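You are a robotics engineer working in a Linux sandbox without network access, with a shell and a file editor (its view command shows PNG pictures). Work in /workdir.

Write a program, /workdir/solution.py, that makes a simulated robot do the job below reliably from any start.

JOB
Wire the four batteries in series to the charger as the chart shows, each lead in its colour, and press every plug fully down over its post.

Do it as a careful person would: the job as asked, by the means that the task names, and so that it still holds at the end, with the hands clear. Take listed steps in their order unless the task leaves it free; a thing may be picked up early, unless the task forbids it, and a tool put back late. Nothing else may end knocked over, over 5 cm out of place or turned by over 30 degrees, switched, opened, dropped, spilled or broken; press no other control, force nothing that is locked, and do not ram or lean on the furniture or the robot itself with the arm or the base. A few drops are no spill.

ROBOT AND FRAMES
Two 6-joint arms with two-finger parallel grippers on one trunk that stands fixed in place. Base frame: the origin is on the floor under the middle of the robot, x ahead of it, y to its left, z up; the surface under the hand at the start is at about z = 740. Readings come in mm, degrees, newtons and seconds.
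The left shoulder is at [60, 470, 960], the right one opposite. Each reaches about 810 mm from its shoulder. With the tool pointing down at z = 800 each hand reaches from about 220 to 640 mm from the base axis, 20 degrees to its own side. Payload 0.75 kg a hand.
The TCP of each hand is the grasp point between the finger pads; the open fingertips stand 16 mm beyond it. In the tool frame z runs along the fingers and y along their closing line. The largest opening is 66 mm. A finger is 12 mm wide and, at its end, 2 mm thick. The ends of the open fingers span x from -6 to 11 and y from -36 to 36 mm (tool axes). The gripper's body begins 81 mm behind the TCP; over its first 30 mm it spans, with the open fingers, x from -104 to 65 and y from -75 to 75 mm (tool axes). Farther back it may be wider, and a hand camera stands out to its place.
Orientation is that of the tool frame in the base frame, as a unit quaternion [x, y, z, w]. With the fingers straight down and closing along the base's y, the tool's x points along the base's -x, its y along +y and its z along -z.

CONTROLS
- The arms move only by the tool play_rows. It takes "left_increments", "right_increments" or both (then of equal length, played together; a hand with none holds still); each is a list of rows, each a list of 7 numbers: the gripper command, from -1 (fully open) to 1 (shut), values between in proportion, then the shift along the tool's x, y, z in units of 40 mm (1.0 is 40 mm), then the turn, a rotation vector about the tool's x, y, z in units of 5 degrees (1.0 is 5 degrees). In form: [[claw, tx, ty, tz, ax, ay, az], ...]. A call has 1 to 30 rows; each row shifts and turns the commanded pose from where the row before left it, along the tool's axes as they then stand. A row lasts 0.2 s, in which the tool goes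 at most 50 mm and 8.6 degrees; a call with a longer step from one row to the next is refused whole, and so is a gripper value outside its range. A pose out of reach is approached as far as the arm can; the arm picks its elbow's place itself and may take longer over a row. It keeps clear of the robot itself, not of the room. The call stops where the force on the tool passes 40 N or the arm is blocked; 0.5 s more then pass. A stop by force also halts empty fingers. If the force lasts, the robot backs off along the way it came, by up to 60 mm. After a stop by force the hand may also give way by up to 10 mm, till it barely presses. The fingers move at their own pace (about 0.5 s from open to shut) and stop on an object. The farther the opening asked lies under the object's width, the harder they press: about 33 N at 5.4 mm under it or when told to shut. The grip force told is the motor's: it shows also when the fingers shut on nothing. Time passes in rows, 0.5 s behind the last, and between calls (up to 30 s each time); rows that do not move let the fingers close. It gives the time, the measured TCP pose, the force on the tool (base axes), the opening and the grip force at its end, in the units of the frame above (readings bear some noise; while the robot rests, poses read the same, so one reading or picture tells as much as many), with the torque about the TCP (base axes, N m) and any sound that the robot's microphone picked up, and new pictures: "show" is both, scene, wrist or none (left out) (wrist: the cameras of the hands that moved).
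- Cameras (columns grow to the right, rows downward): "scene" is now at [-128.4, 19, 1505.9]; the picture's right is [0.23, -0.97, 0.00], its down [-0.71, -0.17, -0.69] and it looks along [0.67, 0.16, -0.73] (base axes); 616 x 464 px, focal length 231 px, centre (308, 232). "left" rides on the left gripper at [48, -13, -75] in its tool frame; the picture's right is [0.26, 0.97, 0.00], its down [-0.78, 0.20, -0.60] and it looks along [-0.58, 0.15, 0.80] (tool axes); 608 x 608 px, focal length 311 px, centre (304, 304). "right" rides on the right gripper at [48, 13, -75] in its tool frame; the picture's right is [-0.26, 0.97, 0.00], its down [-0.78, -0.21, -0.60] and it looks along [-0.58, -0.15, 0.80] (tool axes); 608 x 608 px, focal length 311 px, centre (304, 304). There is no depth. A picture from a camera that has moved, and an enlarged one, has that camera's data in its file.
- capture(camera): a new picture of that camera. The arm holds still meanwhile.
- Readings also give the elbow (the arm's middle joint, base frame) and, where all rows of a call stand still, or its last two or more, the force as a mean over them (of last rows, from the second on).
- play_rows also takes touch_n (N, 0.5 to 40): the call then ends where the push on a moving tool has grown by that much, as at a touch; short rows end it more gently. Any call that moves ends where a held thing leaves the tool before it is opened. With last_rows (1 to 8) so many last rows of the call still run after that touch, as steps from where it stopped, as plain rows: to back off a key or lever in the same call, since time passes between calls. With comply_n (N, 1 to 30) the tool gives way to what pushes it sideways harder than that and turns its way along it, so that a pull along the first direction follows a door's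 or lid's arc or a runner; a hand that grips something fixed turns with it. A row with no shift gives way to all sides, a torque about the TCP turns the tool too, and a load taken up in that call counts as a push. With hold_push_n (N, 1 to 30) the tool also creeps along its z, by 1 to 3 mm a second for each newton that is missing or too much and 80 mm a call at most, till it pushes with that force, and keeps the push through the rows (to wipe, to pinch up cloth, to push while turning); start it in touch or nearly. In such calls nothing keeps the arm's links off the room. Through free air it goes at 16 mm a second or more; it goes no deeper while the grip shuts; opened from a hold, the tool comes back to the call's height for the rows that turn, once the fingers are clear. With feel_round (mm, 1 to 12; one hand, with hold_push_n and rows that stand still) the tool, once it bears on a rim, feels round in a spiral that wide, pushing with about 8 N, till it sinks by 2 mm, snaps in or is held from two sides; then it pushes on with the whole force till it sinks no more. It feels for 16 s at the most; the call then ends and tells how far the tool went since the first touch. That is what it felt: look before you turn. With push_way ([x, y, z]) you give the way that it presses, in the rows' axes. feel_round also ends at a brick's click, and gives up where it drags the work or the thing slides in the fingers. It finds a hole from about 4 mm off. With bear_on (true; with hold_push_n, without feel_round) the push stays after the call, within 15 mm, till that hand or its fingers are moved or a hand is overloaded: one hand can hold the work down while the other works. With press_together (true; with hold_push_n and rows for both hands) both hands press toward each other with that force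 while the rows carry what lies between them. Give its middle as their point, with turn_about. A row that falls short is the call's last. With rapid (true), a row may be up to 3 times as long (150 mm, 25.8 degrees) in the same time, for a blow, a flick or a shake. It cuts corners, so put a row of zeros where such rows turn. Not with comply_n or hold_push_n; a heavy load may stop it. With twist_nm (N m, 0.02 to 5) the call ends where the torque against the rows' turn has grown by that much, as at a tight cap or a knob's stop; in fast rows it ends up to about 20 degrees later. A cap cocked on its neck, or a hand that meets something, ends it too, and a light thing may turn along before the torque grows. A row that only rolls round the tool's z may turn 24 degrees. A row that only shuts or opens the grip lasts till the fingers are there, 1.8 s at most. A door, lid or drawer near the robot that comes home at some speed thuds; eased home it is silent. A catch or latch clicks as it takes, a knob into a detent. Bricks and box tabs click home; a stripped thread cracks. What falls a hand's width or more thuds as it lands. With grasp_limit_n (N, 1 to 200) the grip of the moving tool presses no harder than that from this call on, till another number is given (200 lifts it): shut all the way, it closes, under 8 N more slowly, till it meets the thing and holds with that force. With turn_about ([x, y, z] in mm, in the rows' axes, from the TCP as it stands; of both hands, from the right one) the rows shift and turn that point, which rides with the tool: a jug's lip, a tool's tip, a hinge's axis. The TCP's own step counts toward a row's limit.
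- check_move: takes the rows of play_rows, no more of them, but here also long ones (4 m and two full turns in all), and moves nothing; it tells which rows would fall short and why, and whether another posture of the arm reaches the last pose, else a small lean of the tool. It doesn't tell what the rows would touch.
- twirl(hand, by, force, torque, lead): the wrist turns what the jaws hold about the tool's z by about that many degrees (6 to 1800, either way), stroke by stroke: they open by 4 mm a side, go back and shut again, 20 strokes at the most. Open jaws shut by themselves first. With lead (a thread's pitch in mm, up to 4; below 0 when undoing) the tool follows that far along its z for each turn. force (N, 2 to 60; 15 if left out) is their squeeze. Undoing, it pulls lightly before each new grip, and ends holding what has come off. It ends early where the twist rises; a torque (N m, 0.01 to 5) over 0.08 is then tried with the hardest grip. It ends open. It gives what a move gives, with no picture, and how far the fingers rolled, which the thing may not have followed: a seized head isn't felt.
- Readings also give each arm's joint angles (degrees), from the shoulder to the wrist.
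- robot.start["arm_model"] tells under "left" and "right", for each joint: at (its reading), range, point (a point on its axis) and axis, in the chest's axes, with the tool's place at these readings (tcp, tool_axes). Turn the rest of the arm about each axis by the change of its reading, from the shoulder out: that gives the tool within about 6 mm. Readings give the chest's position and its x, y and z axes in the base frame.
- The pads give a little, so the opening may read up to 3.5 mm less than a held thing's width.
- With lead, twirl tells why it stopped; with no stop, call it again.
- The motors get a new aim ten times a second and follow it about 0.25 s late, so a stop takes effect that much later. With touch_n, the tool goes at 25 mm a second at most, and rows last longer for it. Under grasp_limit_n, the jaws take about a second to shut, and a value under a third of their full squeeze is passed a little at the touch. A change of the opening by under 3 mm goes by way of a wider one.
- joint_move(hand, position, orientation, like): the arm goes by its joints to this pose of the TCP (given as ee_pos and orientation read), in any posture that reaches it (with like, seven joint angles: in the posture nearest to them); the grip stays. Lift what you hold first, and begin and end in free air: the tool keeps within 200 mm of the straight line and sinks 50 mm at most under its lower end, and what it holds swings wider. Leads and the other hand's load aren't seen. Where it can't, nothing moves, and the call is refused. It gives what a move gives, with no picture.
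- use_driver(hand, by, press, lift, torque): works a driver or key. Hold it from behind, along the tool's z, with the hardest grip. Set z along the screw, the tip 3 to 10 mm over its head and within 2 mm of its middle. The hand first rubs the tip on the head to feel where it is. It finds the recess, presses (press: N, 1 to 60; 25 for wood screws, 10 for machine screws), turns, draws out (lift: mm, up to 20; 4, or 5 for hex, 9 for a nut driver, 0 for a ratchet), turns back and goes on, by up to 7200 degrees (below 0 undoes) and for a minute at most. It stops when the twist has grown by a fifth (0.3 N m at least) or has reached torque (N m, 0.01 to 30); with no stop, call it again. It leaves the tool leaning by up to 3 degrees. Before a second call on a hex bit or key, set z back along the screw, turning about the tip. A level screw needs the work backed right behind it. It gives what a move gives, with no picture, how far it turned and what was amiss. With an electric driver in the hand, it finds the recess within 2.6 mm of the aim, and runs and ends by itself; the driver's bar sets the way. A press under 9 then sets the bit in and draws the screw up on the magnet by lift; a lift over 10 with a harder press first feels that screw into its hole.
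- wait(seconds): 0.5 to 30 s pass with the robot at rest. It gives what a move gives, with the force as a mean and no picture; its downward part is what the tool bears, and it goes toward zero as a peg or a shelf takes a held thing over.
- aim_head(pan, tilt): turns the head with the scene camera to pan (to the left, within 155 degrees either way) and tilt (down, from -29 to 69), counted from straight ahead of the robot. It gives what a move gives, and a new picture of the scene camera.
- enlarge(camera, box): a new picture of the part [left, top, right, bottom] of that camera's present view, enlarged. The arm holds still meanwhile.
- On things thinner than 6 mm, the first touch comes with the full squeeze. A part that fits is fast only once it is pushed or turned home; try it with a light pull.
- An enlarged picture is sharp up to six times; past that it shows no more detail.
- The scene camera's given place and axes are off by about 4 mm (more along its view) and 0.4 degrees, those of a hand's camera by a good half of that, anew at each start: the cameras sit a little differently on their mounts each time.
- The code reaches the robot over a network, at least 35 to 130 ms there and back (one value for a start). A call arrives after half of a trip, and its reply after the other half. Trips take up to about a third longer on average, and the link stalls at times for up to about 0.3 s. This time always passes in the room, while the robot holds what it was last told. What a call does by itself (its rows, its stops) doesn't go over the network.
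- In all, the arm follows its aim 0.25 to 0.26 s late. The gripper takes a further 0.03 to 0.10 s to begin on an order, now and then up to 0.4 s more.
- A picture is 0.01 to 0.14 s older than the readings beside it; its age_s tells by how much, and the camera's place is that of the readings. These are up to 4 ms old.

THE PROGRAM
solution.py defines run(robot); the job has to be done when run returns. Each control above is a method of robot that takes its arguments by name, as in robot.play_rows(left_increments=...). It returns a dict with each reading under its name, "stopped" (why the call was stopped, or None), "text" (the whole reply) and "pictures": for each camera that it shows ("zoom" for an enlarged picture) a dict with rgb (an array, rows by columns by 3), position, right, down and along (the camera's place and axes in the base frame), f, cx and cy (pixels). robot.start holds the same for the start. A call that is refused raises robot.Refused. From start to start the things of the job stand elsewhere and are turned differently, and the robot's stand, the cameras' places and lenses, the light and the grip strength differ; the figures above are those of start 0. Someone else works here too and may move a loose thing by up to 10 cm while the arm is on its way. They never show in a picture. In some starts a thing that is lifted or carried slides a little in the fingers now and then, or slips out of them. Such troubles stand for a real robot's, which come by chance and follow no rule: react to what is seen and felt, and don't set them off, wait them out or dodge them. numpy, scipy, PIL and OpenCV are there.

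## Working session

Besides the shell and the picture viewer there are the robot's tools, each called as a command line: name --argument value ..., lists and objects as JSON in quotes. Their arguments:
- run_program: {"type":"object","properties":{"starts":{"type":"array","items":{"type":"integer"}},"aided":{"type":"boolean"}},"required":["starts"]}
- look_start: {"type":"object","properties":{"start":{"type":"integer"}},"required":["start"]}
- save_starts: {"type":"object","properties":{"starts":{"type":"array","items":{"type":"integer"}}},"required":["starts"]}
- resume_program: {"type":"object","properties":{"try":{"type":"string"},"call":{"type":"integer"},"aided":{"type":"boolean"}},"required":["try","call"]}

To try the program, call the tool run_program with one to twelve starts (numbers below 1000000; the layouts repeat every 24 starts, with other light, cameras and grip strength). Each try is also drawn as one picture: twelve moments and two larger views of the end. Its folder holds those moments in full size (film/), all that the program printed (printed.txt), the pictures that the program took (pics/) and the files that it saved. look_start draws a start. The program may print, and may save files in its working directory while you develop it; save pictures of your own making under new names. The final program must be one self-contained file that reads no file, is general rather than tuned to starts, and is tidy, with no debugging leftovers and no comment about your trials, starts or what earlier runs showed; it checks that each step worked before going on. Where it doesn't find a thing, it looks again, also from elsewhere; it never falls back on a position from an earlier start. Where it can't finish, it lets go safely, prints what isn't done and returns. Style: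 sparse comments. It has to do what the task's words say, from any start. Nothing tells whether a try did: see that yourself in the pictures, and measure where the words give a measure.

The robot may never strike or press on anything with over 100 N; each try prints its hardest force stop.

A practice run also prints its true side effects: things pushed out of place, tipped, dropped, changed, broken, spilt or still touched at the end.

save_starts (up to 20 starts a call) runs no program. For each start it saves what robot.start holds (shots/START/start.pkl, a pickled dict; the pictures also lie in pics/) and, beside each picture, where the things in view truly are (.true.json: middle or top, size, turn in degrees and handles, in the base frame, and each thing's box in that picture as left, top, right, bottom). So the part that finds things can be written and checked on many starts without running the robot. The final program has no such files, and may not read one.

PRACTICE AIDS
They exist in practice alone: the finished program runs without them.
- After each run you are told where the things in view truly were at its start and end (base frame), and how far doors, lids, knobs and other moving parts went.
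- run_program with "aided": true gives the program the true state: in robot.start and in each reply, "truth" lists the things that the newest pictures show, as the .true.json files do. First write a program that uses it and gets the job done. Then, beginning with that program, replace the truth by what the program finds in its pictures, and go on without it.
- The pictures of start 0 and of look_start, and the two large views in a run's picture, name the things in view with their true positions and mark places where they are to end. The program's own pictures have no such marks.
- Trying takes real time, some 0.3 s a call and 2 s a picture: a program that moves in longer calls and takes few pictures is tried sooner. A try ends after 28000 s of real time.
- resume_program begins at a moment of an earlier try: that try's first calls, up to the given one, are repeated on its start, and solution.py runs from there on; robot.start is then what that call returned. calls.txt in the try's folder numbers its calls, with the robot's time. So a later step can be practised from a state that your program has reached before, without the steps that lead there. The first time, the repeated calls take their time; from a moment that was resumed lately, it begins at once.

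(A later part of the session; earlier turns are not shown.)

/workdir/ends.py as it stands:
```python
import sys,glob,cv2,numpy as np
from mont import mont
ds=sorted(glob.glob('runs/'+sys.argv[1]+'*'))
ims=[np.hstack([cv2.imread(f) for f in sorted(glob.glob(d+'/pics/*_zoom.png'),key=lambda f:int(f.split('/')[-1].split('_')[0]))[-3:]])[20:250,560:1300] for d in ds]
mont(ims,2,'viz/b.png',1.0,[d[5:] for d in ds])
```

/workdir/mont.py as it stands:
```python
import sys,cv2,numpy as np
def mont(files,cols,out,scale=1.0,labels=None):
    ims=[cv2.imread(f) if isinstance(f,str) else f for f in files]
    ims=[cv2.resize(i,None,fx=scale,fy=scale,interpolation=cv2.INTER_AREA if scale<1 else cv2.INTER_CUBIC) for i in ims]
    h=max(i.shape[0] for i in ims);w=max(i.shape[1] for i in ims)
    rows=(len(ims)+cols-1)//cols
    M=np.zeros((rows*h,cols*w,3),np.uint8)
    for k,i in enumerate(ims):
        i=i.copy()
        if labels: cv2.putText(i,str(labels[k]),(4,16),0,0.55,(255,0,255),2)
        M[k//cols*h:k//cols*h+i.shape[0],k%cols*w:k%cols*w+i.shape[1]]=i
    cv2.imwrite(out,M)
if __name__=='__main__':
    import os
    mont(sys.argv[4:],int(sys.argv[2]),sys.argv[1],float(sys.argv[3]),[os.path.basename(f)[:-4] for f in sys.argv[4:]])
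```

View /workdir/viz/b057.png

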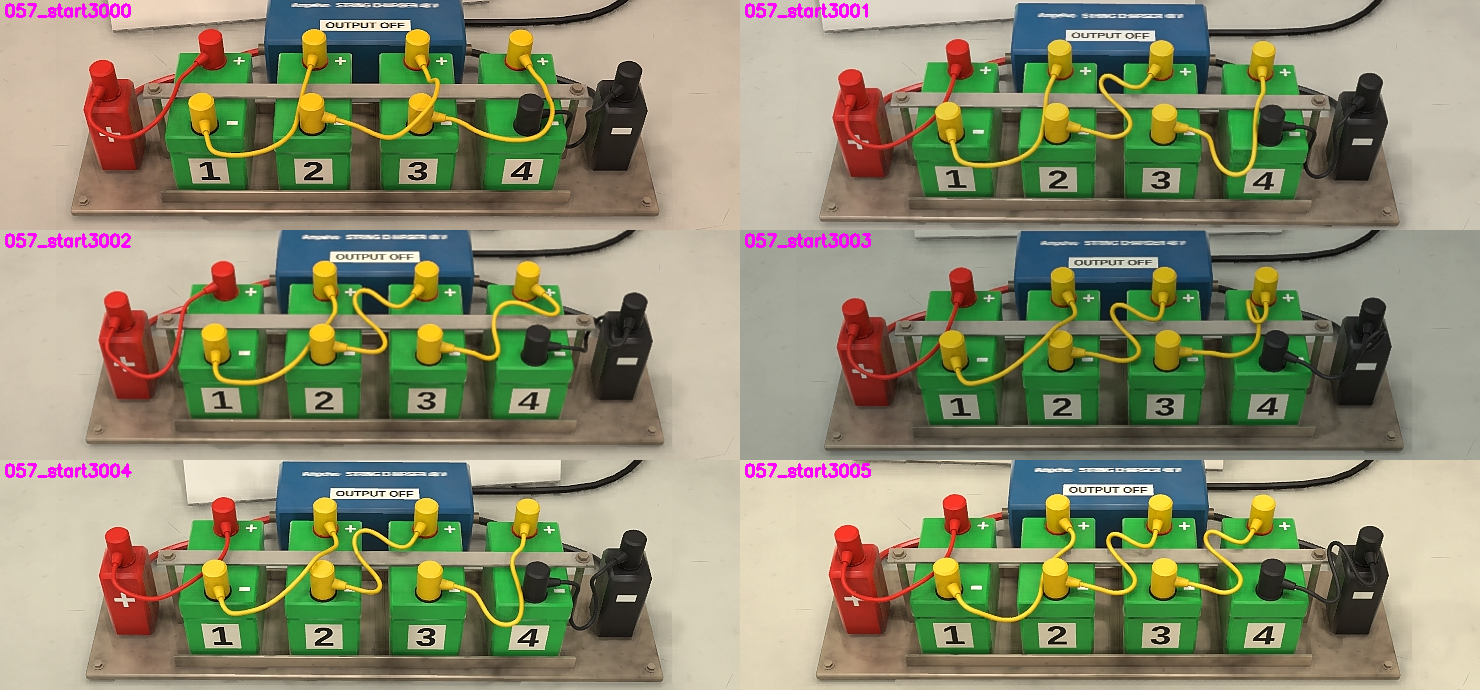

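run_program --starts '[3006,3007,3008,3009,3010,3011]'

```text
start 3006: the program ran to its end; ended at 629 s after 346 calls; force stops 0; side effects: none; picture: runs/058_start3006/film.png
truly, at the start (base frame, mm): red lead middle [369.0, 193.0, 746.0]; red plug middle [347.0, 296.0, 755.0], turned -81.0 degrees; red plug middle [381.0, 88.0, 755.0], turned 99.0 degrees; yellow lead middle [369.0, 134.0, 746.0]; yellow plug middle [396.0, 236.0, 755.0], turned -103.0 degrees; yellow plug middle [352.0, 30.0, 755.0], turned 78.0 degrees; yellow lead middle [422.0, 17.0, 746.0]; yellow plug middle [433.0, 122.0, 755.0], turned -98.0 degrees; yellow plug middle [403.0, -87.0, 755.0], turned 82.0 degrees; yellow lead middle [331.0, -193.0, 746.0]; yellow plug middle [343.0, -88.0, 755.0], turned -94.0 degrees; yellow plug middle [329.0, -298.0, 755.0], turned 86.0 degrees; black lead middle [444.0, -307.0, 746.0]; black plug middle [420.0, -204.0, 755.0], turned -79.0 degrees; black plug middle [459.0, -411.0, 755.0], turned 101.0 degrees
truly, at the end (base frame, mm): red lead middle [519.0, 178.0, 843.0]; red plug middle [550.0, 226.0, 850.0], turned 174.0 degrees; red plug middle [593.0, 133.0, 850.0], turned 171.0 degrees; yellow lead middle [515.0, 64.0, 847.0]; yellow plug middle [509.0, 132.0, 850.0], turned -168.0 degrees; yellow plug middle [594.0, 35.0, 850.0], turned -141.0 degrees; yellow lead middle [534.0, -27.0, 843.0]; yellow plug middle [511.0, 34.0, 850.0], turned -114.0 degrees; yellow plug middle [593.0, -59.0, 850.0], turned -162.0 degrees; yellow lead middle [541.0, -131.0, 845.0]; yellow plug middle [594.0, -155.0, 850.0], turned -142.0 degrees; yellow plug middle [512.0, -62.0, 850.0], turned -102.0 degrees; black lead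 middle [529.0, -207.0, 822.0]; black plug middle [551.0, -243.0, 850.0], turned 151.0 degrees; black plug middle [514.0, -157.0, 850.0], turned -79.0 degrees
All plugs are down on their posts.

start 3007: the program ran to its end; ended at 712 s after 377 calls; force stops 0; side effects: none; picture: runs/058_start3007/film.png
truly, at the start (base frame, mm): red lead middle [400.0, 215.0, 746.0]; red plug middle [411.0, 320.0, 755.0], turned -99.0 degrees; red plug middle [379.0, 111.0, 755.0], turned 81.0 degrees; yellow lead middle [349.0, 117.0, 746.0]; yellow plug middle [380.0, 218.0, 755.0], turned -105.0 degrees; yellow plug middle [326.0, 14.0, 755.0], turned 75.0 degrees; yellow lead middle [434.0, -4.0, 746.0]; yellow plug middle [435.0, 102.0, 755.0], turned -93.0 degrees; yellow plug middle [425.0, -109.0, 755.0], turned 87.0 degrees; yellow lead middle [377.0, -99.0, 746.0]; yellow plug middle [410.0, 1.0, 755.0], turned -106.0 degrees; yellow plug middle [353.0, -202.0, 755.0], turned 74.0 degrees; black lead middle [359.0, -166.0, 746.0]; black plug middle [332.0, -64.0, 755.0], turned -78.0 degrees; black plug middle [376.0, -270.0, 755.0], turned 102.0 degrees
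truly, at the end (base frame, mm): red lead middle [518.0, 179.0, 843.0]; red plug middle [550.0, 226.0, 850.0], turned 174.0 degrees; red plug middle [593.0, 134.0, 850.0], turned 167.0 degrees; yellow lead middle [509.0, 70.0, 844.0]; yellow plug middle [593.0, 36.0, 850.0], turned -158.0 degrees; yellow plug middle [508.0, 132.0, 850.0], turned -173.0 degrees; yellow lead middle [534.0, -120.0, 842.0]; yellow plug middle [593.0, -152.0, 850.0], turned 175.0 degrees; yellow plug middle [512.0, -62.0, 850.0], turned -100.0 degrees; yellow lead middle [554.0, -26.0, 843.0]; yellow plug middle [593.0, -56.0, 850.0], turned 162.0 degrees; yellow plug middle [514.0, 33.0, 850.0], turned -78.0 degrees; black lead middle [548.0, -212.0, 843.0]; black plug middle [515.0, -156.0, 850.0], turned -63.0 degrees; black plug middle [552.0, -242.0, 850.0], turned 135.0 degrees
All plugs are down on their posts.

start 3008: the program ran to its end; ended at 797 s after 433 calls; force stops 0; side effects: none; picture: runs/058_start3008/film.png
truly, at the start (base frame, mm): red lead middle [426.0, 254.0, 746.0]; red plug middle [399.0, 356.0, 755.0], turned -78.0 degrees; red plug middle [443.0, 150.0, 755.0], turned 102.0 degrees; yellow lead middle [351.0, 193.0, 746.0]; yellow plug middle [370.0, 296.0, 755.0], turned -98.0 degrees; yellow plug middle [340.0, 87.0, 755.0], turned 82.0 degrees; yellow lead middle [399.0, -57.0, 746.0]; yellow plug middle [407.0, 48.0, 755.0], turned -96.0 degrees; yellow plug middle [384.0, -162.0, 755.0], turned 84.0 degrees; yellow lead middle [412.0, -222.0, 746.0]; yellow plug middle [438.0, -120.0, 755.0], turned -102.0 degrees; yellow plug middle [396.0, -326.0, 755.0], turned 78.0 degrees; black lead middle [408.0, -324.0,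 746.0]; black plug middle [388.0, -221.0, 755.0], turned -81.0 degrees; black plug middle [420.0, -429.0, 755.0], turned 99.0 degrees
truly, at the end (base frame, mm): red lead middle [519.0, 178.0, 845.0]; red plug middle [551.0, 225.0, 850.0], turned 174.0 degrees; red plug middle [593.0, 133.0, 850.0], turned 170.0 degrees; yellow lead middle [545.0, -23.0, 844.0]; yellow plug middle [512.0, 33.0, 850.0], turned -101.0 degrees; yellow plug middle [593.0, -56.0, 850.0], turned 156.0 degrees; yellow lead middle [536.0, -117.0, 843.0]; yellow plug middle [593.0, -152.0, 850.0], turned 173.0 degrees; yellow plug middle [512.0, -62.0, 850.0], turned -102.0 degrees; yellow lead middle [505.0, 76.0, 840.0]; yellow plug middle [508.0, 132.0, 850.0], turned -174.0 degrees; yellow plug middle [593.0, 38.0, 850.0], turned 170.0 degrees; black lead middle [521.0, -205.0, 822.0]; black plug middle [551.0, -243.0, 850.0], turned 147.0 degrees; black plug middle [512.0, -157.0, 850.0], turned -99.0 degrees
All plugs are down on their posts.

start 3009: the program ran to its end; ended at 682 s after 368 calls; force stops 0; side effects: none; picture: runs/058_start3009/film.png
truly, at the start (base frame, mm): red lead middle [436.0, 247.0, 746.0]; red plug middle [482.0, 342.0, 755.0], turned -119.0 degrees; red plug middle [380.0, 157.0, 755.0], turned 61.0 degrees; yellow lead middle [369.0, 144.0, 746.0]; yellow plug middle [370.0, 250.0, 755.0], turned -91.0 degrees; yellow plug middle [383.0, 40.0, 755.0], turned 96.0 degrees; yellow lead middle [423.0, 3.0, 746.0]; yellow plug middle [438.0, 108.0, 755.0], turned -100.0 degrees; yellow plug middle [400.0, -100.0, 755.0], turned 80.0 degrees; yellow lead middle [310.0, -168.0, 746.0]; yellow plug middle [322.0, -63.0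, 755.0], turned -93.0 degrees; yellow plug middle [309.0, -274.0, 755.0], turned 87.0 degrees; black lead middle [366.0, -293.0, 746.0]; black plug middle [390.0, -190.0, 755.0], turned -106.0 degrees; black plug middle [333.0, -393.0, 755.0], turned 74.0 degrees
truly, at the end (base frame, mm): red lead middle [564.0, 172.0, 843.0]; red plug middle [595.0, 136.0, 850.0], turned 121.0 degrees; red plug middle [552.0, 221.0, 850.0], turned -129.0 degrees; yellow lead middle [506.0, 76.0, 841.0]; yellow plug middle [509.0, 132.0, 850.0], turned -179.0 degrees; yellow plug middle [592.0, 38.0, 850.0], turned 178.0 degrees; yellow lead middle [538.0, -20.0, 845.0]; yellow plug middle [512.0, 33.0, 850.0], turned -103.0 degrees; yellow plug middle [593.0, -56.0, 850.0], turned 166.0 degrees; yellow lead middle [537.0, -128.0, 844.0]; yellow plug middle [592.0, -152.0, 850.0], turned 180.0 degrees; yellow plug middle [513.0, -62.0, 850.0], turned -92.0 degrees; black plug middle [552.0, -242.0, 850.0], turned 139.0 degrees; black plug middle [513.0, -157.0, 850.0], turned -92.0 degrees
Starting the step anew: the left arm stopped: stopped in row 8 (left hand): the held thing left the tool; the commanded pose is now the measured one
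All plugs are down on their posts.

start 3010: the program ran to its end; ended at 794 s after 403 calls; force stops 0; side effects: none; picture: runs/058_start3010/film.png
truly, at the start (base frame, mm): red lead middle [427.0, 280.0, 746.0]; red plug middle [453.0, 382.0, 755.0], turned -107.0 degrees; red plug middle [391.0, 181.0, 755.0], turned 73.0 degrees; yellow lead middle [363.0, 199.0, 746.0]; yellow plug middle [362.0, 305.0, 755.0], turned -87.0 degrees; yellow plug middle [373.0, 94.0, 755.0], turned 93.0 degrees; yellow lead middle [414.0, -39.0, 746.0]; yellow plug middle [439.0, 63.0, 755.0], turned -106.0 degrees; yellow plug middle [380.0, -139.0, 755.0], turned 74.0 degrees; yellow lead middle [366.0, -129.0, 746.0]; yellow plug middle [403.0, -30.0, 755.0], turned -108.0 degrees; yellow plug middle [338.0, -231.0, 755.0], turned 72.0 degrees; black lead middle [399.0, -312.0, 746.0]; black plug middle [415.0, -208.0, 755.0], turned -101.0 degrees; black plug middle [373.0, -415.0, 755.0], turned 79.0 degrees
truly, at the end (base frame, mm): red lead middle [519.0, 182.0, 846.0]; red plug middle [550.0, 226.0, 850.0], turned 175.0 degrees; red plug middle [593.0, 134.0, 850.0], turned 164.0 degrees; yellow lead middle [511.0, 69.0, 841.0]; yellow plug middle [593.0, 36.0, 850.0], turned -157.0 degrees; yellow plug middle [508.0, 132.0, 850.0], turned -173.0 degrees; yellow lead middle [539.0, -131.0, 842.0]; yellow plug middle [513.0, -62.0, 850.0], turned -91.0 degrees; yellow plug middle [593.0, -152.0, 850.0], turned -179.0 degrees; yellow lead middle [537.0, -10.0, 861.0]; yellow plug middle [512.0, 33.0, 850.0], turned -108.0 degrees; yellow plug middle [594.0, -54.0, 850.0], turned 139.0 degrees; black lead middle [535.0, -202.0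, 820.0]; black plug middle [552.0, -242.0, 850.0], turned 136.0 degrees; black plug middle [515.0, -156.0, 850.0], turned -59.0 degrees
Starting the step anew: the yellow plug does not go onto 2 +
All plugs are down on their posts.

start 3011: the program ran to its end; ended at 614 s after 332 calls; force stops 0; side effects: none; picture: runs/058_start3011/film.png
truly, at the start (base frame, mm): red lead middle [411.0, 253.0, 746.0]; red plug middle [369.0, 350.0, 755.0], turned -69.0 degrees; red plug middle [444.0, 153.0, 755.0], turned 111.0 degrees; yellow lead middle [338.0, 185.0, 746.0]; yellow plug middle [362.0, 287.0, 755.0], turned -101.0 degrees; yellow plug middle [321.0, 80.0, 755.0], turned 79.0 degrees; yellow lead middle [390.0, -14.0, 746.0]; yellow plug middle [385.0, 91.0, 755.0], turned -89.0 degrees; yellow plug middle [387.0, -120.0, 755.0], turned 91.0 degrees; yellow lead middle [348.0, -76.0, 746.0]; yellow plug middle [347.0, 29.0, 755.0], turned -87.0 degrees; yellow plug middle [359.0, -181.0, 755.0], turned 93.0 degrees; black lead middle [450.0, -319.0, 746.0]; black plug middle [444.0, -214.0, 755.0], turned -89.0 degrees; black plug middle [447.0, -424.0, 755.0], turned 91.0 degrees
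truly, at the end (base frame, mm): red lead middle [518.0, 177.0, 844.0]; red plug middle [551.0, 225.0, 850.0], turned 177.0 degrees; red plug middle [593.0, 133.0, 850.0], turned 170.0 degrees; yellow lead middle [511.0, 65.0, 854.0]; yellow plug middle [593.0, 36.0, 850.0], turned -160.0 degrees; yellow plug middle [509.0, 131.0, 850.0], turned -163.0 degrees; yellow lead middle [541.0, -34.0, 852.0]; yellow plug middle [512.0, 33.0, 850.0], turned -101.0 degrees; yellow plug middle [593.0, -59.0, 850.0], turned -152.0 degrees; yellow lead middle [513.0, -126.0, 840.0]; yellow plug middle [593.0, -152.0, 850.0], turned 176.0 degrees; yellow plug middle [513.0, -62.0, 850.0], turned -92.0 degrees; black lead middle [515.0, -205.0, 820.0]; black plug middle [551.0, -242.0, 850.0], turned 147.0 degrees; black plug middle [512.0, -157.0, 850.0], turned -101.0 degrees
All plugs are down on their posts.
```

```bash
cd /workdir && python3 ends.py 058 && cp viz/b.png viz/b058.png; for d in runs/057_* runs/058_*; do echo $d; grep -ciE 'thud' $d/calls.txt; done; head -5 runs/058_start3009/calls.txt; grep -n -iE 'left the tool|thud|stopped' runs/057_start3002/calls.txt runs/058_start3009/calls.txt | head -20
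```

```text
runs/057_start3000
0
runs/057_start3001
0
runs/057_start3002
0
runs/057_start3003
0
runs/057_start3004
0
runs/057_start3005
0
runs/058_start3006
0
runs/058_start3007
0
runs/058_start3008
0
runs/058_start3009
0
runs/058_start3010
0
runs/058_start3011
0
1 4.9 s play_rows
2 9.1 s play_rows
3 10.3 s aim_head
4 10.5 s enlarge
5 10.5 s enlarge
```

View /workdir/viz/b058.png

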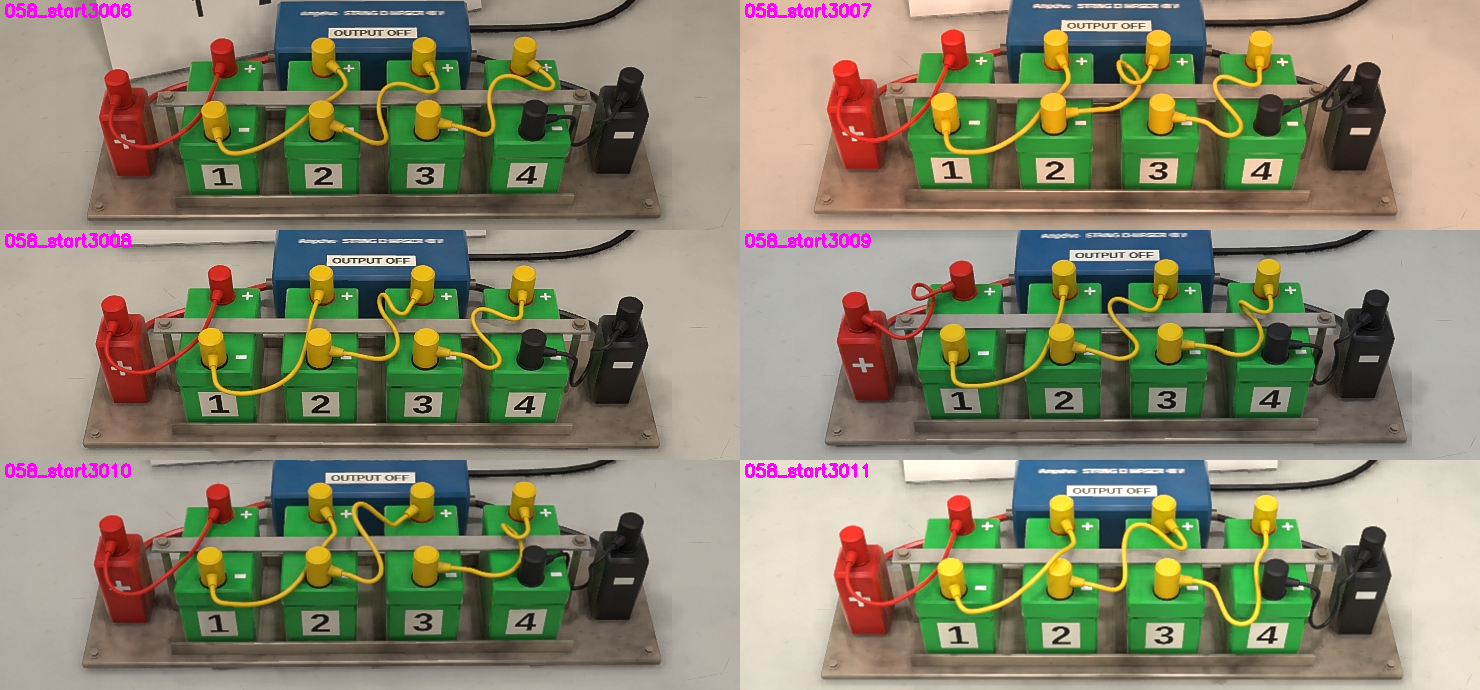

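```bash
cd /workdir && sed -n 520,960p solution.py
```

```text
    for came in back[::-1]:
        path.insert(0, came[path[0]])
    rows = np.arange(len(uv))
    way = grid[rows, path]
    length = norm(np.diff(view.on_plane(way, curve[:, 2:]), axis=0)).sum()
    return way, seen[rows, path].mean() - ramp(abs(length - (SPAN - 42)), 25, 100) - 0.4 * kinked(curve)


class Plug:
    def __init__(self, colour, pose, post=None):
        self.colour, self.pose, self.post = colour, pose, post
        self.firm = False  # seen to be fully down on its post
        self.presses = 0
        self.mate = None  # the plug at the cable's other end
        self.link = 0.0  # how plainly that cable is seen
        self.lead = None  # a token that it has shared with its mate so far
        self.way = self.cable = None  # the cable in the picture and on the table
        self.sights = []  # views of the plug, each with where its middle is in it

    @property
    def at(self):
        return self.pose[:3, 3]

    @property
    def anchor(self):
        """Where the other end of its lead is, if that is on a post."""
        return self.mate.at if self.mate and self.mate.post else None

    @property
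    def stubborn(self):
        """Whether pressing it again has not helped, as when a cable lies under its foot."""
        return not self.firm and self.presses > 0 and self.presses % 2 == 0

    def balls(self):
        """Spheres (x, y, z, radius) that fill the plug and its boot."""
        spheres = ((0, 0, 4, 15), (0, 0, -4, 15), (19, 0, -3, 4), (29, 0, -3, 3))
        return [np.append(apply(self.pose, s[:3]), s[3]) for s in spheres]


def standing_proud(view, plug):
    """How far above its seat a plug on a post stands, or None if the post is bare."""
    core = view.mask(apply(plug.pose, lathe([(4, -12), (4, 8)]))) > 0
    if view.map[plug.colour][core].mean() < 0.55 and view.map['grey'][core].mean() > 0.25:
        return None
    reach = int(np.clip(4 * view.scale(plug.at), 4, 14))
    (seen,), _ = fit([view], plug_parts(plug.colour), [plug.pose], (4, 2), (reach, reach // 2, 3, 2, 2), joined=True)
    ray = unit(plug.at - view.eye)
    across = UP - 0.94 * ray[2] * ray
    return across @ (seen[:3, 3] - plug.at) / across[2]


def on_post(view, plug):
    """The pose of a plug that was put on a post, from close by, or None if it is not there."""
    parts = plug_parts(plug.colour)
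    if plug.colour != 'yellow':
        view.hidden |= view.mask(apply(plug.pose, lathe([(12.4, -17), (12.4, -15)])), grow=2)
    starts = [plug.pose, shifted(plug.pose, 5 * UP)]
    starts += [shifted(plug.pose, 7 * UP) @ turned(a, back=15) @ turned(-a, 2 * UP) for a in range(0, 360, 90)]
    fits = [fit([view], parts, [T], (3, 10), (10, 6, 4, 3, 2, 2), (0, 0, -12), joined=True) for T in starts]
    (seen,), ((hits, n),) = max(fits, key=lambda found: found[1][0] @ [1, -0.3] - 0.3 * angle(found[0][0][:3, 2], UP))
    if hits < 0.4 * n:
        seen = plug.pose
    core = view.mask(apply(seen, lathe([(5, -10), (5, 10)]))) > view.hidden
    return seen if core.any() and view.map[plug.colour][core].mean() > 0.6 else None


def loose_plugs(view, rack, colour, most):
    """The plugs of a colour that lie on the table."""
    P = view.on_plane(np.dstack(np.meshgrid(np.arange(view.w), np.arange(view.h))), TABLE + 15)
    allowed = (P[..., 0] > 255) & (P[..., 0] < rack[0, 3] + 90) & (abs(P[..., 1]) < 620)
    view.hidden |= view.mask(*(apply(rack, box(*block)) for block in BLOCKS[:5]), grow=2)
    scale = view.scale(np.median(P[allowed > view.hidden], 0))
    view.dull(scale)
    found = []
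    for spot in blobs(view, colour, 11 * scale, allowed):
        (pose,), share = fit_plug([view], [view.on_plane(spot, TABLE + 15)], colour)
        pose[:3, 3] = view.on_plane(view.project(pose[:3, 3]), resting_height(pose))
        found.append((share, Plug(colour, pose)))
        found[-1][1].sights = [(view, pose[:3, 3].copy())]
    plugs = []
    for share, plug in sorted(found, key=lambda f: -f[0]):
        if share > 0.35 and all(norm(plug.at - other.at) > 17 for other in plugs):
            plugs.append(plug)
    return plugs[:most]


def pair_up(view, plugs):
    """Give each plug the mate that its cable leads to."""
    links = {(a, b): trace(view, a.colour, a.pose, b.pose) for a, b in combinations(plugs, 2)
             if a.colour == b.colour and not (a.post and b.post) and norm(a.at - b.at) < SPAN + 20}

    def best(rest):
        if len(rest) < 2:
            return 0, []
        a, options = rest[0], [best(rest[1:])]
        for b in rest[1:]:
            if (a, b) in links:
                total, pairs = best([p for p in rest[1:] if p is not b])
                known = (0.3 if a.lead is b.lead else -0.3) if a.lead and b.lead else 0
                options.append((total + links[a, b][1] + known + 1.5, pairs + [(a, b)]))
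        return max(options, key=lambda option: option[0])

    for a, b in best(plugs)[1]:
        a.mate, b.mate = b, a
        a.lead = b.lead = object()
        a.link = b.link = links[a, b][1]
        a.way, b.way = links[a, b][0], links[a, b][0][::-1]
        # A cable sags to the table between its plugs.
        heights = 2.5 + 9.5 * ramp(abs(np.linspace([-1], [1], len(a.way))), 0.4, 0.9)
        a.cable = b.cable = view.on_plane(a.way, TABLE + heights)


def lies_under(view, a, b):
    """Whether the lead of plug a passes under that of plug b."""
    def fine(way):
        return np.column_stack([np.interp(np.arange(0, len(way) - 1, 0.2), np.arange(len(way)), c) for c in way.T])

    mine, theirs = fine(a.way), fine(b.way)
    apart = norm(mine[:, None] - theirs[None])
    close = apart.min(1) < 2.0
    if not close.any():
        return False
    i = np.nonzero(close)[0]
    j = apart[i].argmin(1)
    if a.colour == b.colour:
        # A cable is highest next to its plugs.
        return np.minimum(j, len(theirs) - j).min() < np.minimum(i, len(mine) - i).min()
    spots = (mine[i] + theirs[j])[None] / 2
    return sample(view.map[b.colour], spots).mean() > sample(view.map[a.colour], spots).mean()


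# ---------------------------------------------------------------- the arms

STIFFNESS = np.array([1.3, 4.1, 4.1, 0.65, 1.5, 0.5])  # N m for a degree
TRUNK = (149, 811)  # x and z of the trunk's upper front edge, which the robot keeps these spheres away from
HAND_BALLS = np.array([[x, y * side, z, r] for side in (1, -1) for x, y, z, r in
                       ((0, 35, -11, 50), (0, 27, -80, 78), (-100, 17, -113, 38), (0, 0, -171, 69))])


class Chain:
    """Waist, shoulder, elbow and a ball wrist; angles in degrees."""

    def __init__(self, model, chest):
        points = np.array(model['point'], float)
        self.shoulder = apply(chest, points[1])
        self.upper = norm(points[3] - points[1])
        self.fore = norm(points[5] - points[3])
        self.hand = norm(np.array(model['tcp']) - points[5])

    def forward(self, q):
        upper = Rot.from_euler('ZY', q[:2], degrees=True).as_matrix()
        fore = Rot.from_euler('ZY', [q[0], q[1] + q[2]], degrees=True).as_matrix()
        R = fore @ Rot.from_euler('ZYZ', q[3:], degrees=True).as_matrix()
        return frame(R, self.shoulder + self.upper * upper[:, 2] + self.fore * fore[:, 2] + self.hand * R[:, 2])

    def solve(self, T):
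        w = T[..., :3, 3] - self.hand * T[..., :3, 2] - self.shoulder
        waist = np.arctan2(w[..., 1], w[..., 0])
        d = norm(w)
        elbow = np.arccos(np.clip((d * d - self.upper ** 2 - self.fore ** 2) / (2 * self.upper * self.fore), -1, 1))
        bend = np.arctan2(self.fore * np.sin(elbow), self.upper + self.fore * np.cos(elbow))
        shoulder = np.arccos(w[..., 2] / d) - bend
        back = Rot.from_euler('ZY', np.stack([waist, shoulder + elbow], -1).reshape(-1, 2)).inv().as_matrix()
        M = back.reshape(T[..., :3, :3].shape) @ T[..., :3, :3]
        wrist = [np.arctan2(M[..., 1, 2], M[..., 0, 2]), np.arccos(np.clip(M[..., 2, 2], -1, 1)),
                 np.arctan2(M[..., 2, 1], -M[..., 2, 0])]
        return np.degrees(np.stack([waist, shoulder, elbow, *wrist], -1))

    def give(self, q):
        """Degrees that each joint yields for a newton that the fingertips press down with."""
        heights = np.array([apply(self.forward(q + d), (0, 0, 12))[2] for d in np.eye(7, 6) * 0.1])
        return (heights[6] - heights[:6]) / np.radians(100) / STIFFNESS

    def margin(self, T, offsets):
        """Degrees left to the nearest joint limit, or the like for a stretched arm or a hand near the trunk."""
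        q = self.solve(T) - offsets
        spare = self.upper + self.fore - norm(T[..., :3, 3] - self.hand * T[..., :3, 2] - self.shoulder)
        left = np.minimum(q - [-110, -60, 4, -120, 14, -171], [110, 80, 155, 120, 122, 171] - q)
        left = np.maximum(left, left / [1, 1, 1, 12, 3, 1])  # two of these limits only keep off the straight wrist
        balls = HAND_BALLS[:, :3] @ np.swapaxes(T[..., ::2, :3], -1, -2) + T[..., None, ::2, 3]
        clear = (norm(np.maximum(balls - TRUNK, 0)) - HAND_BALLS[:, 3]).min(-1)
        return np.minimum(np.minimum(left.min(-1), (spare - 8) / 2.5), (clear - 14) / 2)


OPEN, OPEN_CLAW, NARROW_CLAW = 46.0, -0.4, -0.05


class Retry(Exception):
    """A step did not work out: let go, look again and plan anew."""


def hovering(hands, height):
    """Hand poses drawn back, half upward and half along the fingers."""
    moved = hands.copy()
    moved[..., :3, 3] += height * unit(UP - hands[..., :3, 2])
    return moved


def straight(start, goals, step):
    path = [start]
    for goal in goals:
        shift, turn = gap(path[-1], goal)
        n = int(max(shift / step, turn / 6.5)) + 1
        path += [between(path[-1], goal, (i + 1) / n) for i in range(n)]


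class Arm:
    """One arm. Goals are poses of its fingers in the world as the head camera sees it."""

    def __init__(self, robot, side):
        self.robot, self.side, self.reply = robot, side, robot.start
        chest = frame(np.array(self.reply['chest axes']).T, self.reply['chest position'])
        self.chain = Chain(self.reply['arm_model'][side], chest)
        outward = 1 if side == 'left' else -1
        self.rest = frame(ori(), (380, 560 * outward, 1010))
        self.lookout = frame(ori(), (310, 200 * outward, 1010))
        self.command = self.reading
        self.claw, self.lost = -1.0, False
        # Offsets of the six joints, of the arm's foot and of the hand's camera; learnt from seeing the rack.
        self.error, self.doubt = np.zeros(12), np.diag([1, 0.4, 0.5, 3.5, 1, 1.5, 5, 5, 3, 1.5, 1.5, 1.5]) ** 2
        self.learnt_at = None
        self.local = np.eye(4)  # what the last look adds to that
        self.tips = frame(p=(2.8, 0, 0.9))  # the fingers as the hand's camera sees them, in the tool's frame
        self.camera = inv(self.reading) @ View(self.reply['pictures'][side]).T
        # How far each joint trails its command when falling and when rising; learnt on the way.
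        self.lag = np.array([[-0.15, -1.3, -0.35, -0.3, -0.4, -0.1], [0.15, 0.4, 0.5, 0.3, 0.2, 0.1]])
        self.free_lag = None  # the same before a cable began to pull
        self.push = 0.0  # the downward force that the command is set for
        self.held = None  # the pose of a plug in the fingers
        self.trail = []  # the way that it has been carried
        self.find_fingers(self.reply['pictures'][side])
        self.first_view = self.view(self.reply['pictures'][side])

    @property
    def reading(self):
        R = Rot.from_quat(self.reply[self.side + '_orientation']).as_matrix()
        return frame(R, self.reply[self.side + '_ee_pos'])

    @property
    def hand(self):
        return self.true(self.reading) @ self.tips

    @property
    def width(self):
        return self.reply[self.side + '_width']

    @property
    def holding(self):
        return self.held is not None and self.width > 12

    @property
    def force(self):
        return np.array(self.reply[self.side + '_ft_force'])

    def modelled(self, q, error):
        return frame(p=error[6:9]) @ self.chain.forward(q + error[:6]) @ frame(p=error[9:])

    def true(self, reading):
        return self.local @ self.modelled(self.chain.solve(reading), self.error)

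    def flange(self, hands):
        return frame(p=-self.error[6:9]) @ inv(self.local) @ hands @ inv(frame(p=self.error[9:]) @ self.tips)

    def joints(self, hands):
        return self.chain.solve(self.flange(hands)) - self.error[:6]

    def margin(self, hands):
        return self.chain.margin(self.flange(hands), self.error[:6])

    def learn(self, reading, seen):
        """Take in where the tool truly was at a reading, unless that is beyond belief."""
        def miss(error):
            T = self.modelled(q, error)
            turn = Rot.from_matrix(seen[:3, :3] @ T[:3, :3].T).as_rotvec(degrees=True)
            return np.append(seen[:3, 3] - T[:3, 3], turn)

        q = self.chain.solve(reading)
        off = miss(self.error)
        H = np.column_stack([off - miss(self.error + d) for d in np.eye(12)])
        surprise = np.linalg.inv(H @ self.doubt @ H.T + np.diag([2, 2, 2, 0.6, 0.6, 0.6]) ** 2)
        if off @ surprise @ off > 120:
            return False
        if self.learnt_at is None or abs(q - self.learnt_at).max() > 8:
            gain = self.doubt @ H.T @ surprise
            self.error, self.doubt, self.learnt_at = self.error + gain @ off, self.doubt - gain @ H @ self.doubt, q
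        self.local = seen @ inv(self.modelled(q, self.error))
        return True

    def shift(self, d):
        self.local = shifted(self.local, d)

    def winding(self, hands):
        """How far the hand is turned about the vertical, whole turns of the joints counted."""
        q = self.joints(hands)
        rough = q[..., 0] - q[..., 5]
        return rough + wrap(heading(hands[..., :3, 1]) - 90 - rough)

    def play(self, poses, look=False, rapid=False):
        rows, last = [], self.command
        for T in poses:
            shift, turn = gap(last, T)
            n = 1 if rapid else int(max(shift / 45, turn / 8)) + 1
            for S in [between(last, T, (i + 1) / n) for i in range(n)]:
                D = inv(last) @ S
                row = [self.claw, *D[:3, 3] / 40, *Rot.from_matrix(D[:3, :3]).as_rotvec(degrees=True) / 5]
                rows.append([float(x) for x in row])
                last = S
        self.command = last
        for i in range(0, len(rows), 30):
            extra = {'show': 'wrist'} if look and i + 30 >= len(rows) else {'rapid': True} if rapid else {}
            self.reply = self.robot.play_rows(**{self.side + '_increments': rows[i:i + 30]}, **extra)
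            if self.reply['stopped'] or 'out of reach' in self.reply['text']:
                self.command, self.push, self.lost = self.reading, 0.0, True
                raise Retry(f"the {self.side} arm stopped: {self.reply['stopped'] or 'out of reach'}")
        if self.held is not None and self.width < 12:
            raise Retry('the plug slipped out of the fingers')

    def can_follow(self, path):
        margins = self.margin(path)
        return margins.min() > min(margins[0], 0) - 2.5 and abs(np.diff(self.joints(path), axis=0)).max() < 90

    def move(self, *goals, step=20.0, push=0.0, look=False):
        """Straight lines through the goals, with each joint led by as much as friction and push hold it back."""
        path = straight(self.hand, goals, step)
        if not self.can_follow(path):
            raise Retry(f'the {self.side} arm cannot go that way')
        joints = self.joints(path)
        small = len(goals) == 1 and gap(path[0], path[-1])[0] < 8
        mark = joints[0]
        give = self.chain.give(joints[-1])
        lead = self.chain.solve(self.command) - mark - give * self.push
        poses, run = [], np.zeros(6)
        for q, force in zip(joints[1:], np.linspace(self.push, push, len(joints))[1:]):
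            d = q - mark
            want = np.where(d > 0, self.lag[1], self.lag[0])
            if small and not (push or self.push):
                want = np.where(d > 0, np.maximum(want, lead), np.minimum(want, lead))
            lead = lead + (want - lead) * ramp(abs(d), 0.03, 0.15)
            run = np.where(abs(d) > 0.1, np.where(d * run > 0, run + d, d), run)
            mark = np.where(abs(d) > 0.1, q, mark)
            poses.append(self.chain.forward(q + lead + give * force))
        if self.held is not None:
            self.trail += goals
        pushed, self.push = push or self.push, push
        self.play(poses + poses[-1:], look)
        if pushed or self.lost:
            return
        now = self.chain.solve(self.reading)
        for j in np.nonzero((abs(run) > 2) | (abs(run) > 0.3) & ((now - joints[0]) * run > 0.1))[0]:
            way = int(run[j] > 0)
            self.lag[way, j] += 0.5 * np.clip(q[j] + lead[j] - now[j] - self.lag[way, j], -1, 1)

    def shake(self):
        if self.margin(shifted(self.hand, 60 * UP)) > 1:
            self.play([shifted(self.command, 60 * UP), self.command] * 4, rapid=True)

    def sink(self, R, point, target, forces, enough=-np.inf):
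        """Bring a point of the hand straight down to a target, pushing with each force in turn."""
        for force in forces:
            height = apply(self.hand, point)[2] - target[2]
            if height < enough:
                break
            force = min(force, self.push + 0.7 * max(36 - norm(self.force), 0))  # short of the robot's force stop
            self.move(frame(R, target + UP * max(height - 3, 0) - R @ point), step=2, push=force)

    def resume(self):
        """After a stop the robot aims at a pose that is not known: give it a known one."""
        if self.lost:
            T = self.reading
            self.reply = self.robot.joint_move(hand=self.side, position=T[:3, 3].tolist(),
                                               orientation=Rot.from_matrix(T[:3, :3]).as_quat().tolist(),
                                               like=self.reply[self.side + '_joint angles'])
            self.command, self.lost = T, False

    def sweep(self, start, goal, track=None):
        """Poses along a track from start to goal, with the wrist turning evenly so that it meets no limit."""
        def posed(q):
            return self.local @ self.modelled(q, self.error) @ self.tips

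        q0, q1 = self.joints(start), self.joints(goal)
        n = int(max(abs(q1 - q0).max() / 6, gap(start, goal)[0] / 35)) + 2
        free, stiff = [0, 1, 2, 4], np.diag([0.05, 0.05, 0.3, 0.6])
        poses = []
        for t in np.arange(1, n) / n:
            target = track(t) if track else between(start, goal, t)[:3, 3]
            even = q0 + (q1 - q0) * t
            q = even.copy()
            for _ in range(3):
                here = posed(q)[:3, 3]
                J = np.column_stack([posed(q + d)[:3, 3] - here for d in np.eye(6)[free]])
                q[free] += np.linalg.solve(J.T @ J + stiff, J.T @ (target - here) - stiff @ (q - even)[free])
                q[[2, 4]] = np.clip(q[[2, 4]], np.minimum(even[[2, 4]], (28, 22)), np.maximum(even[[2, 4]], (150, 117)))
            poses.append(self.within_reach(posed(q)))
        return poses + [goal]

    def within_reach(self, T):
        """T, drawn toward the shoulder or away from the trunk as far as need be."""
        if self.margin(T) > 1:
            return T
        ways = unit([(self.chain.shoulder - T[:3, 3]) * [1, 1, 0], UP, (1, 0, 0)])
        tries = np.array([shifted(T, way * d) for d in range(0, 200, 8) for way in ways])
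        return tries[np.argmax(self.margin(tries) > 1)]

    def travel(self, goal, look=False):
        """Up, across above everything on the bench, and down to the goal."""
        shift, turn = gap(self.hand, goal)
        if shift < 45 and turn < 25:
            return self.move(goal, look=look)
        self.local = np.eye(4)
        start, end = (self.within_reach(shifted(T, UP * max(TABLE + 215 - T[2, 3], 0))) for T in (self.hand, goal))
        self.move(start, *self.sweep(start, end), goal, goal, step=40, look=look)

    def park(self):
        if gap(self.hand, self.rest)[0] > 50:
            self.travel(self.rest)

    def grip(self, claw, look=False):
        self.claw = claw
        self.play([self.command] * 4, look)

    def let_go(self, claw=OPEN_CLAW):
        self.held = None
        if self.free_lag is not None:
            self.lag, self.free_lag = self.free_lag, None
        if self.push:
            self.move(self.hand)
        self.grip(claw)

    def put_back(self):
        """Take a held plug back by the way it came."""
        if self.holding:
            self.held = None
            high = [T for T in self.trail if T[2, 3] > TABLE + SEAT + 25]
            self.move(shifted(self.hand, UP * 25), *high[::-1], *self.trail[1::-1])

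    def withdraw(self):
        if gap(self.hand, self.rest)[0] > 50:
            self.let_go()
            self.move(self.within_reach(hovering(self.hand, 40)), step=10)
```

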